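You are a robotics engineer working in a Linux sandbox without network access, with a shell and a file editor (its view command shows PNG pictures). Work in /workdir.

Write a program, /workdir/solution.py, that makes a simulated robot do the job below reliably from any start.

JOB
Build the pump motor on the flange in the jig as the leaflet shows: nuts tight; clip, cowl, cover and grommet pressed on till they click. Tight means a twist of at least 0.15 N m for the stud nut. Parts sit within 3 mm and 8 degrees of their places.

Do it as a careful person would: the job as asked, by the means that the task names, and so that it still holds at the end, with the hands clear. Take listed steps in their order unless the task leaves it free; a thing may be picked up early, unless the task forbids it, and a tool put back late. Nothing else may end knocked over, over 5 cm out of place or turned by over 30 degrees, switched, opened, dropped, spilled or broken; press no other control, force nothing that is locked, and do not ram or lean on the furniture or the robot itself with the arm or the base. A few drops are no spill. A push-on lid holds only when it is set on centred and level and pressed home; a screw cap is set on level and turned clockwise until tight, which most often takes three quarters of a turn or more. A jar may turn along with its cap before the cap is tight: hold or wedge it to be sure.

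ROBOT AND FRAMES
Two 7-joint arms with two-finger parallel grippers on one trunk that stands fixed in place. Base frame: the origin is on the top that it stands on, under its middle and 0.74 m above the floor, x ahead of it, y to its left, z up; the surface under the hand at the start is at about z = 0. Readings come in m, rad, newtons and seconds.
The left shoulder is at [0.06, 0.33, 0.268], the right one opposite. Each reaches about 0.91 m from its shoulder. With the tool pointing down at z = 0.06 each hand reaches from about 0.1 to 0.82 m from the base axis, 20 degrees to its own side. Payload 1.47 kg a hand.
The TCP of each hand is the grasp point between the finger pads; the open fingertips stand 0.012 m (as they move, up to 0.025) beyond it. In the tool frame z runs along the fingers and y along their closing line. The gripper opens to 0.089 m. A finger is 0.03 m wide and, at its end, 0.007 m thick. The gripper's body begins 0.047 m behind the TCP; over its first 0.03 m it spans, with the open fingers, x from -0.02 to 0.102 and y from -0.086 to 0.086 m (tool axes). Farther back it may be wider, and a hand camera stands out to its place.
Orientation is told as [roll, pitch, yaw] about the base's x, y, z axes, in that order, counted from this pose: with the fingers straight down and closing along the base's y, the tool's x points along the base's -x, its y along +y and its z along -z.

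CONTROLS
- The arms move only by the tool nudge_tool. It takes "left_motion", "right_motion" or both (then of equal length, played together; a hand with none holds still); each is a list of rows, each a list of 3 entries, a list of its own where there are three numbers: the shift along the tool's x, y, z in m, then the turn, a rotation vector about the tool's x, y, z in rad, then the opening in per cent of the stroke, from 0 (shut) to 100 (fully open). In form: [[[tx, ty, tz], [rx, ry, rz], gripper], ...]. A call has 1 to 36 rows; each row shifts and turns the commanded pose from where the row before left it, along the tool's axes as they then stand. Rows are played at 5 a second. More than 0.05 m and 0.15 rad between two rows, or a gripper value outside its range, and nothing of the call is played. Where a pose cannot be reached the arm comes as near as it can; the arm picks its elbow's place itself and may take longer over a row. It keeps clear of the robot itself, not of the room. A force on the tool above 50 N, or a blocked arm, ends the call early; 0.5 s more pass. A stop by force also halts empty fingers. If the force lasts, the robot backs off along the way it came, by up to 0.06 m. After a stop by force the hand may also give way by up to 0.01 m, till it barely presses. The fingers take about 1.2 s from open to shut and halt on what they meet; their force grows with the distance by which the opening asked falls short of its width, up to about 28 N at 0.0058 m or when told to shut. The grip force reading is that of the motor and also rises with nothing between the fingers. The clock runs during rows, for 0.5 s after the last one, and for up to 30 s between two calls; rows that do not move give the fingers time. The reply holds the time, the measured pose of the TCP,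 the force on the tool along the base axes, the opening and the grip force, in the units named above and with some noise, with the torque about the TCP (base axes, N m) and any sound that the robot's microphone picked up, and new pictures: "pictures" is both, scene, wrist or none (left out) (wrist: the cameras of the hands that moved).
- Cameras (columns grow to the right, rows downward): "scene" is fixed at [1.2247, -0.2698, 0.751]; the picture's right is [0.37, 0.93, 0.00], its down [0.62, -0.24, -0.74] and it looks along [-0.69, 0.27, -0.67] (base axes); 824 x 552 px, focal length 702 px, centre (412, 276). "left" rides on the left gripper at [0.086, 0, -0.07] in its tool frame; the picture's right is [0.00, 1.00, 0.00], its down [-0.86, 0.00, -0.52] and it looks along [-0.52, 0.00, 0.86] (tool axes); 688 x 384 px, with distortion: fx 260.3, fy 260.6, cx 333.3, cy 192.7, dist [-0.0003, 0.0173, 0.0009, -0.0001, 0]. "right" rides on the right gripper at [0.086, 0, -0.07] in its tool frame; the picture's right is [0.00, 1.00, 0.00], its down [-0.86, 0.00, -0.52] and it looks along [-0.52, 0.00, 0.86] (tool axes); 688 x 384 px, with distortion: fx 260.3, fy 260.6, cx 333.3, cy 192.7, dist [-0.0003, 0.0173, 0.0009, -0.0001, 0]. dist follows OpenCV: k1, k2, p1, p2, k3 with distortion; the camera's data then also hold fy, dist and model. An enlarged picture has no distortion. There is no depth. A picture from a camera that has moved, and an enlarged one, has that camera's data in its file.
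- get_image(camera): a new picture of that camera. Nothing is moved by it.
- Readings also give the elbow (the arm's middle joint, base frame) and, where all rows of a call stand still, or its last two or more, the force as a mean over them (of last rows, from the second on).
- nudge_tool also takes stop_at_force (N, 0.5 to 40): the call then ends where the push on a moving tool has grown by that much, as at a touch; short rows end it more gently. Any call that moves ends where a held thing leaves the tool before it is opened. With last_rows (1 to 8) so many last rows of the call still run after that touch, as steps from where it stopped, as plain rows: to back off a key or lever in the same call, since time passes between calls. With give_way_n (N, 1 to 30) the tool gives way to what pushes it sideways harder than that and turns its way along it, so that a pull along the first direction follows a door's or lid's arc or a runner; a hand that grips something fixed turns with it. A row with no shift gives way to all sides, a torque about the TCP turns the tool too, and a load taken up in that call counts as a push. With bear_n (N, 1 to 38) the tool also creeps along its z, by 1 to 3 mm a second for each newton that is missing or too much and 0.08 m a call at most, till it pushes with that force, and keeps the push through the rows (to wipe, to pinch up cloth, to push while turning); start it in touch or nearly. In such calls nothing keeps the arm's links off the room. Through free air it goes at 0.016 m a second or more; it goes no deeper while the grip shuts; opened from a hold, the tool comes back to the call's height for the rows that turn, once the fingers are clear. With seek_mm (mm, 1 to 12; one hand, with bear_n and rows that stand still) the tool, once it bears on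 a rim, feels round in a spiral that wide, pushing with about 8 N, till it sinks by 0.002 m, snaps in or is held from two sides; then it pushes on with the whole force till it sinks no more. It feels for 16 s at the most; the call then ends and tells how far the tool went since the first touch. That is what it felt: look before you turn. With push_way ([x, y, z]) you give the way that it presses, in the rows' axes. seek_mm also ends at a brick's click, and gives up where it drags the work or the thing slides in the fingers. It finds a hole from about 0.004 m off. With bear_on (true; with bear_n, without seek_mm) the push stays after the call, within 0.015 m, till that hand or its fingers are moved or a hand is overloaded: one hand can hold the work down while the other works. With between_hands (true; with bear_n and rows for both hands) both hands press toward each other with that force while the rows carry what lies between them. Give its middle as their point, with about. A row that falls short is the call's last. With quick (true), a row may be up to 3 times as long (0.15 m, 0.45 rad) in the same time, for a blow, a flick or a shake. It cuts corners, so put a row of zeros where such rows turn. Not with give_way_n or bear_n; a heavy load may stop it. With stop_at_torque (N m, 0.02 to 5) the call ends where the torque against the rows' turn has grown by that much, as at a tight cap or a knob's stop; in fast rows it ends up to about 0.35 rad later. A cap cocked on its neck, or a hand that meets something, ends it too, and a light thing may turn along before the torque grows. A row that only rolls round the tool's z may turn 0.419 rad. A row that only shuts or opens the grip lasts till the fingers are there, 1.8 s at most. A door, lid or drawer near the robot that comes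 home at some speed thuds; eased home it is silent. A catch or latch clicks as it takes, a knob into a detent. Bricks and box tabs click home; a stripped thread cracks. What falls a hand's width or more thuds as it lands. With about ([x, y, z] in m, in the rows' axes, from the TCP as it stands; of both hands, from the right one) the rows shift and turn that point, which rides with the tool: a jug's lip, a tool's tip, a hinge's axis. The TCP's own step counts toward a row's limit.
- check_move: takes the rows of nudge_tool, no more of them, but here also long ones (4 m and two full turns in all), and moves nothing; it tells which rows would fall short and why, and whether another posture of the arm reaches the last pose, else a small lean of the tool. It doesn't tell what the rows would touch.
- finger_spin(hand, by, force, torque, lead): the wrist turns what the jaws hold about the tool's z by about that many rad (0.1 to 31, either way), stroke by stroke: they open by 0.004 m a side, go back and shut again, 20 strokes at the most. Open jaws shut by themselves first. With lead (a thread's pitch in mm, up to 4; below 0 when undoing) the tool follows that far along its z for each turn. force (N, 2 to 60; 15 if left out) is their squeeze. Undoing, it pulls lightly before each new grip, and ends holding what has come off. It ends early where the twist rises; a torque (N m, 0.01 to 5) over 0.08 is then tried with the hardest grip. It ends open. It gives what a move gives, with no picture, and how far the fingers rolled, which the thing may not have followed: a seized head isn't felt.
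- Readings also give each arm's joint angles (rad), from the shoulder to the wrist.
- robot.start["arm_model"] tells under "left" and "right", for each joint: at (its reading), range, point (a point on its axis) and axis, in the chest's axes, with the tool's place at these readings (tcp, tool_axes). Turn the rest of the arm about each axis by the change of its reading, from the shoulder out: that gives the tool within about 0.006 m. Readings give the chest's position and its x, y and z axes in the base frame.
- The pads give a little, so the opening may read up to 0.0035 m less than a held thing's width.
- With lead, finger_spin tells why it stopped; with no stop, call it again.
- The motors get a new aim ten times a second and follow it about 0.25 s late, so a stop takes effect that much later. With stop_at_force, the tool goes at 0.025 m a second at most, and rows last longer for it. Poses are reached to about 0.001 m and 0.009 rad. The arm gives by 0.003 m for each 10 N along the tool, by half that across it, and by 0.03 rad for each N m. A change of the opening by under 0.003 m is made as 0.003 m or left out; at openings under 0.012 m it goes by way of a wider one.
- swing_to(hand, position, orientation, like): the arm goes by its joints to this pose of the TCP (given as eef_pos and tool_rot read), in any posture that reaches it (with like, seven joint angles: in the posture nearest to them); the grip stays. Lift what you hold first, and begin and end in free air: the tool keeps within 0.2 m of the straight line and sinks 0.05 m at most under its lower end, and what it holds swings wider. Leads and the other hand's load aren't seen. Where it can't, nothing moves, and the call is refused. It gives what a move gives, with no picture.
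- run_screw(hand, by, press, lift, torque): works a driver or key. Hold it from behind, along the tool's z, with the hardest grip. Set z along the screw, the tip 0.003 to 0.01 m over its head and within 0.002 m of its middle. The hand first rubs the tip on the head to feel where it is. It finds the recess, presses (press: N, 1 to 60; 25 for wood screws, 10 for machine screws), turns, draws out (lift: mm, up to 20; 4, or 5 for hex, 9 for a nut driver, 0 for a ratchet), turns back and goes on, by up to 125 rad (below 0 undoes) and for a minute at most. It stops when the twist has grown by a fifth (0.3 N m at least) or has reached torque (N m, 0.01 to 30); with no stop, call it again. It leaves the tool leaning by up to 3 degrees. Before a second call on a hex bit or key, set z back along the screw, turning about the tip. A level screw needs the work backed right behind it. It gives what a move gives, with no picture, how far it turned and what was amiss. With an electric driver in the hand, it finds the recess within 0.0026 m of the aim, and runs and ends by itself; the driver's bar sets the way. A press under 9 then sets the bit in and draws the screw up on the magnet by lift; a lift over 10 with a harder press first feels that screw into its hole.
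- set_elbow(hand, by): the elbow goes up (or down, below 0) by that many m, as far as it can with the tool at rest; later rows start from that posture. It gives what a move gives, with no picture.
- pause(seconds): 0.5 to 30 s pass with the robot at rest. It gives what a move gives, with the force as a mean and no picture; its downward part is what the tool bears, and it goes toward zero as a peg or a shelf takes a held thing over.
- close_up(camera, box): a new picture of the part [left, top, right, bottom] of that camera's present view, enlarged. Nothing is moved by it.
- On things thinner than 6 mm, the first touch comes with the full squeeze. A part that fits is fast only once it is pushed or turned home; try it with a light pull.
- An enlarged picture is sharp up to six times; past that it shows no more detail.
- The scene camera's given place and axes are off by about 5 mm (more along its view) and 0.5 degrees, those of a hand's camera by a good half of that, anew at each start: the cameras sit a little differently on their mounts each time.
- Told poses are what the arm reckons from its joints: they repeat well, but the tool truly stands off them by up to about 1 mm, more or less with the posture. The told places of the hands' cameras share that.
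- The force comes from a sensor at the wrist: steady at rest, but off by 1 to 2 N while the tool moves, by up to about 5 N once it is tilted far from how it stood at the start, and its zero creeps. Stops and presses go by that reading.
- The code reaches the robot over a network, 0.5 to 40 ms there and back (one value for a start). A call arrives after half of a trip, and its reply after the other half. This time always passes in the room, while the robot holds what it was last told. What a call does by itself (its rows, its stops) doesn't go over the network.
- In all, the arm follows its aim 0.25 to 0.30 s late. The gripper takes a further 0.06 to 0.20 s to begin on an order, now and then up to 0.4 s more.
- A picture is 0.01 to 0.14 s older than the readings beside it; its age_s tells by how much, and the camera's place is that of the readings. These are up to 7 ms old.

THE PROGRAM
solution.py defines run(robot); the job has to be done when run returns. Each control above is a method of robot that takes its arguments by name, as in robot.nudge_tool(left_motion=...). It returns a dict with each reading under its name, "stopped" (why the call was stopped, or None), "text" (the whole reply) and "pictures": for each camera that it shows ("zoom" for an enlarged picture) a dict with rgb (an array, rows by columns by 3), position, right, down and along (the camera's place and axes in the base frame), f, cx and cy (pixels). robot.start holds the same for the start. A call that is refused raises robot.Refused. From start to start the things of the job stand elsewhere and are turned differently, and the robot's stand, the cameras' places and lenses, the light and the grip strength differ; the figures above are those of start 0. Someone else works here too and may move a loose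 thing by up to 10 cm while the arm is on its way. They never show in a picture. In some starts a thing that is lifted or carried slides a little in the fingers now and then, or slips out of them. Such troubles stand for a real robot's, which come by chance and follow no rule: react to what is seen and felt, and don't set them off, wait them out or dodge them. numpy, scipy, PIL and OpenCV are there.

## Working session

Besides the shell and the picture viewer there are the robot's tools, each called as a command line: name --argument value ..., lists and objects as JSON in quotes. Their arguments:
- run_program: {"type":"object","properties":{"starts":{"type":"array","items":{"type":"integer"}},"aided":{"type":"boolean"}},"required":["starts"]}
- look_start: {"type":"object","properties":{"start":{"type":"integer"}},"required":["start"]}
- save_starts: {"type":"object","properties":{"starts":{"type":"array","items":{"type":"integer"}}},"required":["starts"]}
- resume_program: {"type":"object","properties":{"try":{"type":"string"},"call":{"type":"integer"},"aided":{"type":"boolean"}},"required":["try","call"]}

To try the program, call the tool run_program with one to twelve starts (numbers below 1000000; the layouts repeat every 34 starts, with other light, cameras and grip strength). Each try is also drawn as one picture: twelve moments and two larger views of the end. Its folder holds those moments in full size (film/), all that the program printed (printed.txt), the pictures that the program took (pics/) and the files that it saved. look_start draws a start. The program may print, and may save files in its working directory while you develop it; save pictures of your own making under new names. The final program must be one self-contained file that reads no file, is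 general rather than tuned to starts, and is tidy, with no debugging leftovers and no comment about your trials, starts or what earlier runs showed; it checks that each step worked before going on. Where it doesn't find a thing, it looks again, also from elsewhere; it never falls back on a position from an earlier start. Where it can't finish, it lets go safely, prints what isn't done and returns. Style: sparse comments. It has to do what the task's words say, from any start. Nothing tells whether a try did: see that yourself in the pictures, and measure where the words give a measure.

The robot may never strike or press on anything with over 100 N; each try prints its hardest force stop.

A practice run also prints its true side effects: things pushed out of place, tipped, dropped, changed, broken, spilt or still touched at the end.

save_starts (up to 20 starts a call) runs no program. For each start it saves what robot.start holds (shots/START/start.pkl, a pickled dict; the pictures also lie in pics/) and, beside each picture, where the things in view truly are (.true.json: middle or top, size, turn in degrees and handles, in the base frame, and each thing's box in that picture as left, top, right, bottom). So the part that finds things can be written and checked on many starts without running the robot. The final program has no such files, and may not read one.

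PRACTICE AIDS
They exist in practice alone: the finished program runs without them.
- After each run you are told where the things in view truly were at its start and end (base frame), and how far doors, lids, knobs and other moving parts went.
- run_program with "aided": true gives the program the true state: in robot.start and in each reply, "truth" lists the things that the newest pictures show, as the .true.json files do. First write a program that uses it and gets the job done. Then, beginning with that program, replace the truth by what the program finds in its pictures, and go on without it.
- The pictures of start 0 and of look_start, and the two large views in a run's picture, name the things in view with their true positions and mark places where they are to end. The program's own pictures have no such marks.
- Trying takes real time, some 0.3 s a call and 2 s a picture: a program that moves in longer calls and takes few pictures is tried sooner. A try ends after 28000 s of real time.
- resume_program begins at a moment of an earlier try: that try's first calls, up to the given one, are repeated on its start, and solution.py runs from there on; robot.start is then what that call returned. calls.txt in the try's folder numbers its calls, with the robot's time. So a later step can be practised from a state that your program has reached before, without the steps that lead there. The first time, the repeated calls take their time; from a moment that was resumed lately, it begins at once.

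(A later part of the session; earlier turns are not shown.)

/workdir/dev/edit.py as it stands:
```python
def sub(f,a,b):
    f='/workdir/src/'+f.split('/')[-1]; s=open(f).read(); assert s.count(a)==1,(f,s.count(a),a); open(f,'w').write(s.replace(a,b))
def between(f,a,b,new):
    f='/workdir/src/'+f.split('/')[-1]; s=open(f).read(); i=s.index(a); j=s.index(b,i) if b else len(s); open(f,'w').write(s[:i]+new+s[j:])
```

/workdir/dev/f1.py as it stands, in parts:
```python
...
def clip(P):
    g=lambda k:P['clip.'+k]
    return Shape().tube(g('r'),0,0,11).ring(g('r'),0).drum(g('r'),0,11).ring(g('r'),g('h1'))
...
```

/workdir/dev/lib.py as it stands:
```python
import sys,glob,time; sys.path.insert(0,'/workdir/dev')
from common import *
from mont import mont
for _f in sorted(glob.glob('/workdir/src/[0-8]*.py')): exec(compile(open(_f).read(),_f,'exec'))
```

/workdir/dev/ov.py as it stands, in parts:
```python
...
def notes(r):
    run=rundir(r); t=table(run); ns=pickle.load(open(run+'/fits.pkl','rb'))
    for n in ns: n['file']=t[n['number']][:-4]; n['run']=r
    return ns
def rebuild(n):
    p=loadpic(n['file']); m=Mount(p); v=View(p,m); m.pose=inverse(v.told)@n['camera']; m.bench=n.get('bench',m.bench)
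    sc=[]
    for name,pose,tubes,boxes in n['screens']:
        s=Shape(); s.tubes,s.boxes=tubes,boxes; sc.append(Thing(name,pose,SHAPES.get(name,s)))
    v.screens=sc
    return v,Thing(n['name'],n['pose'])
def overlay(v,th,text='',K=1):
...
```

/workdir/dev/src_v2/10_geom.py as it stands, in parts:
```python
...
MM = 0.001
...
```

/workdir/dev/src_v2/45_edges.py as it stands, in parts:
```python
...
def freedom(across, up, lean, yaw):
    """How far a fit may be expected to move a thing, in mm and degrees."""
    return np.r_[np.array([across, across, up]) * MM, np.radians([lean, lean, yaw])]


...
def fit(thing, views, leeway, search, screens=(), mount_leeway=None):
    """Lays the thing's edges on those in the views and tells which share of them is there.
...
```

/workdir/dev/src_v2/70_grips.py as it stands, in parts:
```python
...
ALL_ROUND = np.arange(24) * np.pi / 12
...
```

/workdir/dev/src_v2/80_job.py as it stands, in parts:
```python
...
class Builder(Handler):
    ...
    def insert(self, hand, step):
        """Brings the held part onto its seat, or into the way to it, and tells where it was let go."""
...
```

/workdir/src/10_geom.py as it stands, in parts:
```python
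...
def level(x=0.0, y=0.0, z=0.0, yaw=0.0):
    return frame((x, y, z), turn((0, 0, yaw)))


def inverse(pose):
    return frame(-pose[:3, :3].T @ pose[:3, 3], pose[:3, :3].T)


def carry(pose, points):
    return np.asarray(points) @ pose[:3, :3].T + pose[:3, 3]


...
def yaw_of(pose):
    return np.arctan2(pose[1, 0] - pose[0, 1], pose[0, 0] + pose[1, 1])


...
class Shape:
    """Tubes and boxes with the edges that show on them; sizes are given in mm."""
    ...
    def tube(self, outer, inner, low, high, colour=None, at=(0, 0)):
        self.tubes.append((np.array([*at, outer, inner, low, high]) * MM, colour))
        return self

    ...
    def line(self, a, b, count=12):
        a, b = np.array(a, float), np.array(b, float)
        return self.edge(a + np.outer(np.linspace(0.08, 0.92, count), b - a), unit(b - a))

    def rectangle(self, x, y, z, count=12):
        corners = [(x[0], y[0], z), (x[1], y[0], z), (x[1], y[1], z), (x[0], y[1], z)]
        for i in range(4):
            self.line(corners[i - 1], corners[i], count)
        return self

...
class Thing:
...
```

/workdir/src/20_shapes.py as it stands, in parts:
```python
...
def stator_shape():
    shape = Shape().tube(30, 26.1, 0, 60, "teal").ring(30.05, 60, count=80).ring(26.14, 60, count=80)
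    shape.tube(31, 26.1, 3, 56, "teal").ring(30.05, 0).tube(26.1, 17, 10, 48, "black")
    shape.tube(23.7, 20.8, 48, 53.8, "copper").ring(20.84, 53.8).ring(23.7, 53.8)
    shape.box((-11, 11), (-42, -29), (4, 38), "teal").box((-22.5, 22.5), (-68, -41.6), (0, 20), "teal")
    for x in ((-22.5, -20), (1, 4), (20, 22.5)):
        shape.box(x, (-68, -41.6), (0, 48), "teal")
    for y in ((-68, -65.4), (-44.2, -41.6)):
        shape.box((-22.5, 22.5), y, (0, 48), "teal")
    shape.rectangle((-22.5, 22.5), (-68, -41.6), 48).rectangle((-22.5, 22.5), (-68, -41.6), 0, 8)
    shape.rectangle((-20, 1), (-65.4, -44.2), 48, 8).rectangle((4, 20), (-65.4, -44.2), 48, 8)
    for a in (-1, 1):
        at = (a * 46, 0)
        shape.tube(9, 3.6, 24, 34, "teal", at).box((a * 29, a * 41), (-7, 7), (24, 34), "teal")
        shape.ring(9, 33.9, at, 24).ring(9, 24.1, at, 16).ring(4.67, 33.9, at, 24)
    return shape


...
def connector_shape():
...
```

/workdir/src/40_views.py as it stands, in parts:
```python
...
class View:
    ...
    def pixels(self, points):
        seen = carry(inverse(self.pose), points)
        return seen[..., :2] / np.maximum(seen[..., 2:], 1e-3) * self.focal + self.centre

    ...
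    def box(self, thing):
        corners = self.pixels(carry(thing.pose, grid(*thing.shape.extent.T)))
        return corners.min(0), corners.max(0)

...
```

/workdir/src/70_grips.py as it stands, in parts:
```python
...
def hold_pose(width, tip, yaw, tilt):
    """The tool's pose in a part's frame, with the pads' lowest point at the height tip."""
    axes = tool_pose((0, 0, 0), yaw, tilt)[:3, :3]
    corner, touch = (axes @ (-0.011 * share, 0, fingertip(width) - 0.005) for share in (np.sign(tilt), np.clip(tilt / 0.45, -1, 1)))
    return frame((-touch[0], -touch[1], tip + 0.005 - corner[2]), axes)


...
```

View /workdir/pics/m.png

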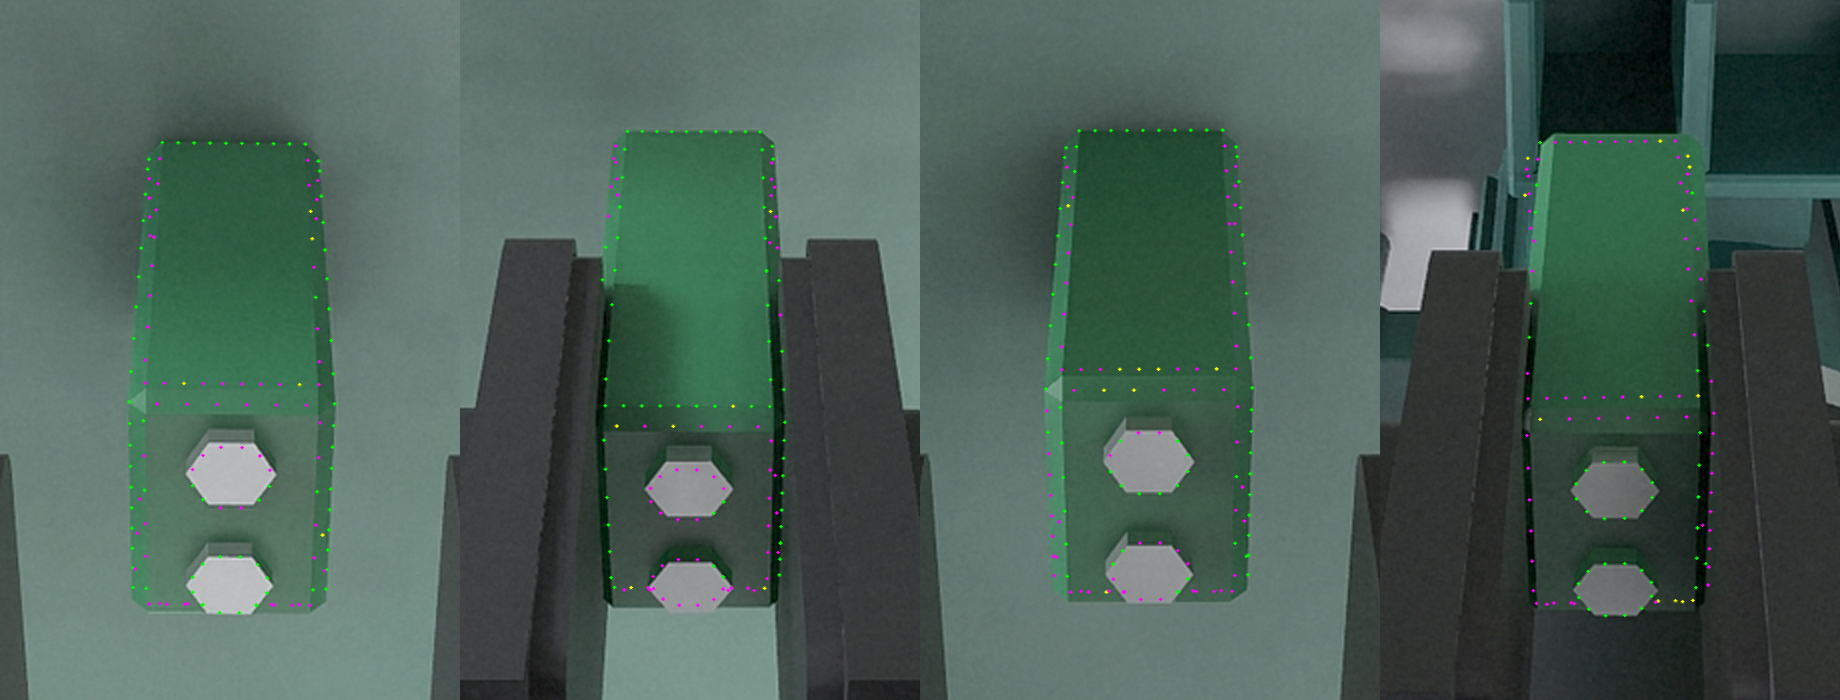

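```bash
cd /workdir; cat > /tmp/e2.py <<'E'
import sys; sys.path.insert(0,'/workdir/dev')
from edit import *
between('20_shapes.py','def connector_shape','def cover_shape','''def connector_shape():
    shape = Shape().box((-6.5, 6.5), (-9.5, 9.5), (0.3, 35.7), "green")
    shape.rectangle((-7, 7), (-10, 10), 1.1, 10).rectangle((-7, 7), (-10, 10), 34.9, 8).rectangle((-5.9, 5.9), (-8.9, 8.9), 36, 8)
    for a in (-1, 1):
        corners = [(2.9 * np.cos(b), a * 4.9 + 2.9 * np.sin(b), 37.7) for b in ALL_ROUND[::4]]
        for i in range(6):
            shape.line(corners[i - 1], corners[i], 3)
        for x, y in ((7, 8.9), (5.9, 10), (7, -8.9), (5.9, -10)):
            shape.line((a * x, y, 1), (a * x, y, 35), 8)
        shape.tube(2.5, 0, 35, 37.7, "steel", (0, a * 4.9))
    return shape


''')
E
python3 /tmp/e2.py; cd dev; cat > h2.py <<'E'
from ov import *
ns=notes('023_3'); out=[]
for n in ns:
    if n['name']=='connector' and n['number'] in (729,736,777):
        v,th=rebuild(n)
        if n['number']==777: th.pose=n['tool'][0]@inverse(hold_pose(.014,.022,np.pi/2,0))
        s=[fit(th,[v],freedom(1,1,1.2,1) if n['tag']=='held' else freedom(2,.2,.01,3),0.003) for _ in range(2)]
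        print(n['number'],n['tag'],s,(th.place-n['pose'][:3,3])/MM, carry(inverse(n['tool'][0]),th.place)/MM)
        im=overlay(v,th,str(n['number']),2); c=(v.pixels(th.middle)*2).astype(int); x=int(np.clip(c[0]-170,0,im.shape[1]-340)); out.append(im[30:730,x:x+340])
n=next(n for n in ns if n['number']==777); j=next(n for n in ns if n['number']==776)
v,th=rebuild(n); v.screens.append(th); st=Thing('stator',j['pose']@level(z=.042)); v.screens=[s for s in v.screens if s.name!='stator']
print(fit(st,[v],freedom(.4,.2,.05,.8),.002), carry(inverse(j['pose'])@st.pose,(0.012,-.0548,.048))/MM, np.degrees(yaw_of(inverse(j['pose'])@st.pose)))
im=overlay(v,st,'',3); out.append(im[0:700,800:1700])
cv2.imwrite('/workdir/pics/m.png',np.hstack(out))
E
python3 h2.py
```

```text
729 confirm [np.float64(0.6864347160393945), np.float64(0.6855189943577383)] [ 0.018  -0.2841  0.0701] [-0.8784 -0.1055 70.7496]
736 held [np.float64(0.6268541318208519), np.float64(0.6046968006858014)] [-0.867   0.9381  1.7164] [-0.8731  0.1075 47.3634]
777 held [np.float64(0.6110320165637555), np.float64(0.603350929953103)] [1.3337 1.3393 0.2089] [ 0.7907  0.1229 46.7221]
0.5154689831250739 [ 11.6292 -55.2158  90.0561] -0.5151959701354917
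```

View /workdir/pics/m.png

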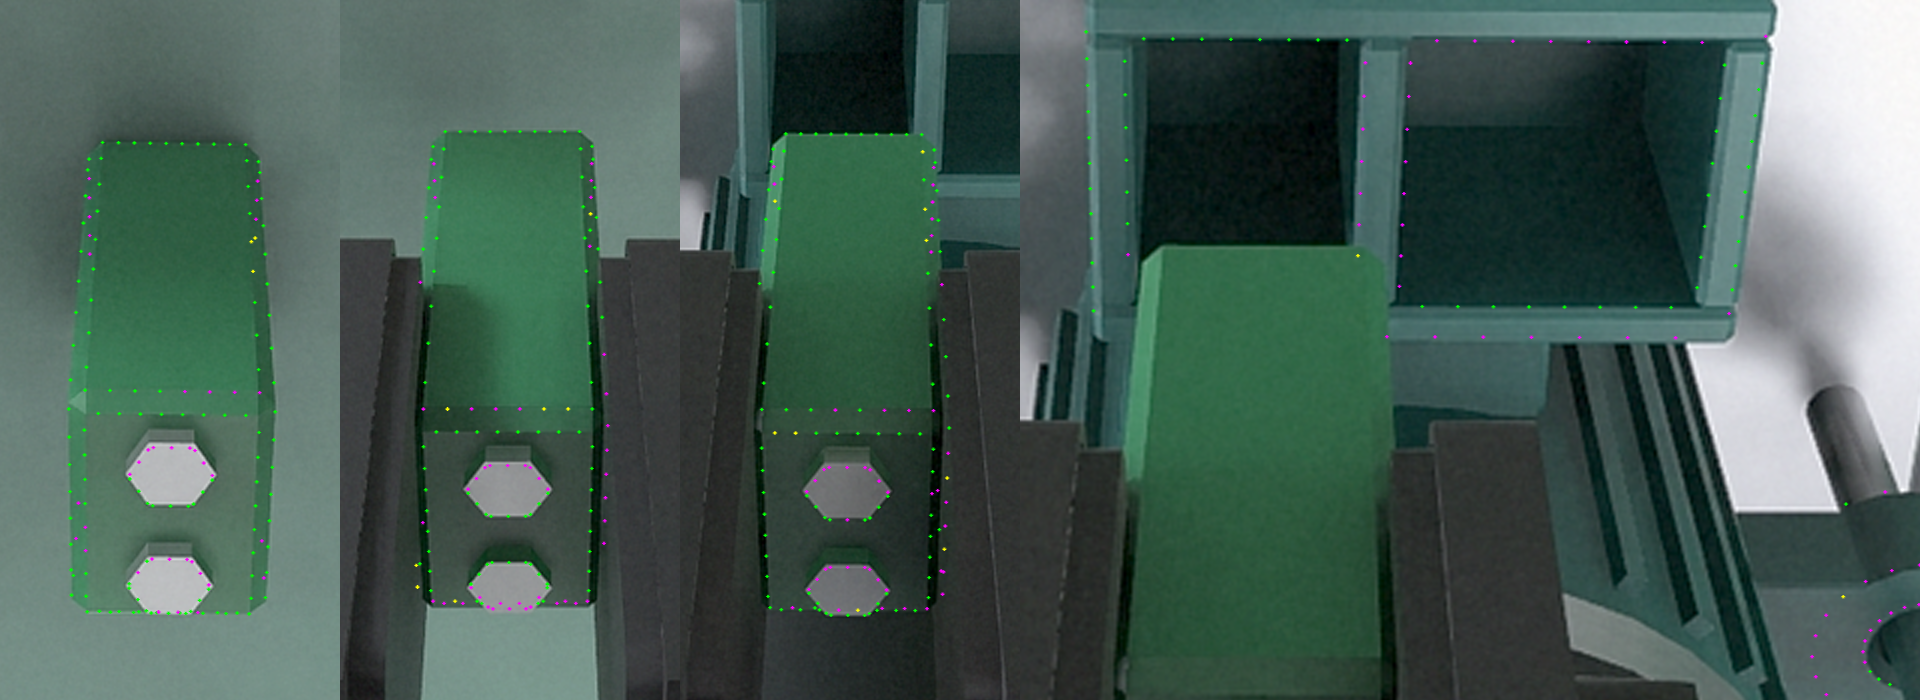

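```bash
cd /workdir; cat > /tmp/e2.py <<'E'
import sys; sys.path.insert(0,'/workdir/dev')
from edit import *
sub('20_shapes.py','(2.9 * np.cos(b), a * 4.9 + 2.9 * np.sin(b), 37.7)','(3 * np.cos(b), a * 4.95 + 3 * np.sin(b), 37.55)')
sub('20_shapes.py','tube(2.5, 0, 35, 37.7, "steel", (0, a * 4.9))','tube(2.6, 0, 35, 37.55, "steel", (0, a * 4.95))')
sub('20_shapes.py','shape.rectangle((-22.5, 22.5), (-68, -41.6), 48).rectangle((-22.5, 22.5), (-68, -41.6), 0, 8)','shape.rectangle((-22.5, 22.5), (-68, -41.4), 47.8).rectangle((-22.5, 22.5), (-68, -41.6), 0, 8)')
sub('20_shapes.py','shape.rectangle((-20, 1), (-65.4, -44.2), 48, 8).rectangle((4, 20), (-65.4, -44.2), 48, 8)','shape.rectangle((-20, 1.3), (-65.35, -44.2), 47.9, 8).rectangle((4.2, 20), (-65.35, -44.2), 47.9, 8)')
sub('20_shapes.py','((-22.5, -20), (1, 4), (20, 22.5))','((-22.5, -20), (1.3, 4.2), (20, 22.5))')
E
python3 /tmp/e2.py; cd dev; cat > h3.py <<'E'
from ov import *
ns=notes('023_3'); out=[]
for name,tag,k in (('grommet','held',1),('grommet','confirm',-1),('seal','held',1),('cover','held',1),('cover','confirm',-1),('stator','confirm',-1),('rotor','held',1),('capacitor','held',1)):
    n=[n for n in ns if n['name']==name and n['tag']==tag][k]
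    v,th=rebuild(n)
    s=[fit(th,[v],freedom(1,1,1.2,1) if n['tag']=='held' else freedom(2,.2,.01,3),0.003) for _ in range(1)]
    print(n['number'],name,n['tag'],s,(th.place-n['pose'][:3,3])/MM)
    im=overlay(v,th,'',1.25); c=(v.pixels(th.middle)*1.25).astype(int); x=int(np.clip(c[0]-215,0,im.shape[1]-430)); out.append(cv2.resize(im[:,x:x+430],(430,478)))
cv2.imwrite('/workdir/pics/m.png',np.vstack([np.hstack(out[:4]),np.hstack(out[4:])]))
E
python3 h3.py
```

```text
935 grommet held [np.float64(0.6309133089197951)] [-0.0964  0.0739 -0.1531]
1620 grommet confirm [np.float64(0.23404473498372433)] [-1.3855  1.302   0.0074]
520 seal held [np.float64(0.5448480660547378)] [-0.0845  0.0042 -0.0842]
885 cover held [np.float64(0.7507325661461131)] [0.0317 0.0384 0.0577]
878 cover confirm [np.float64(0.6003794750427313)] [-0.0001  0.0004  0.0001]
140 stator confirm [np.float64(0.7727945228737075)] [0.004  0.0028 0.0169]
184 rotor held [np.float64(0.7161283517544976)] [-0.0921  0.117   0.2204]
840 capacitor held [np.float64(0.7633029307616377)] [0.1515 0.1216 0.0843]
```

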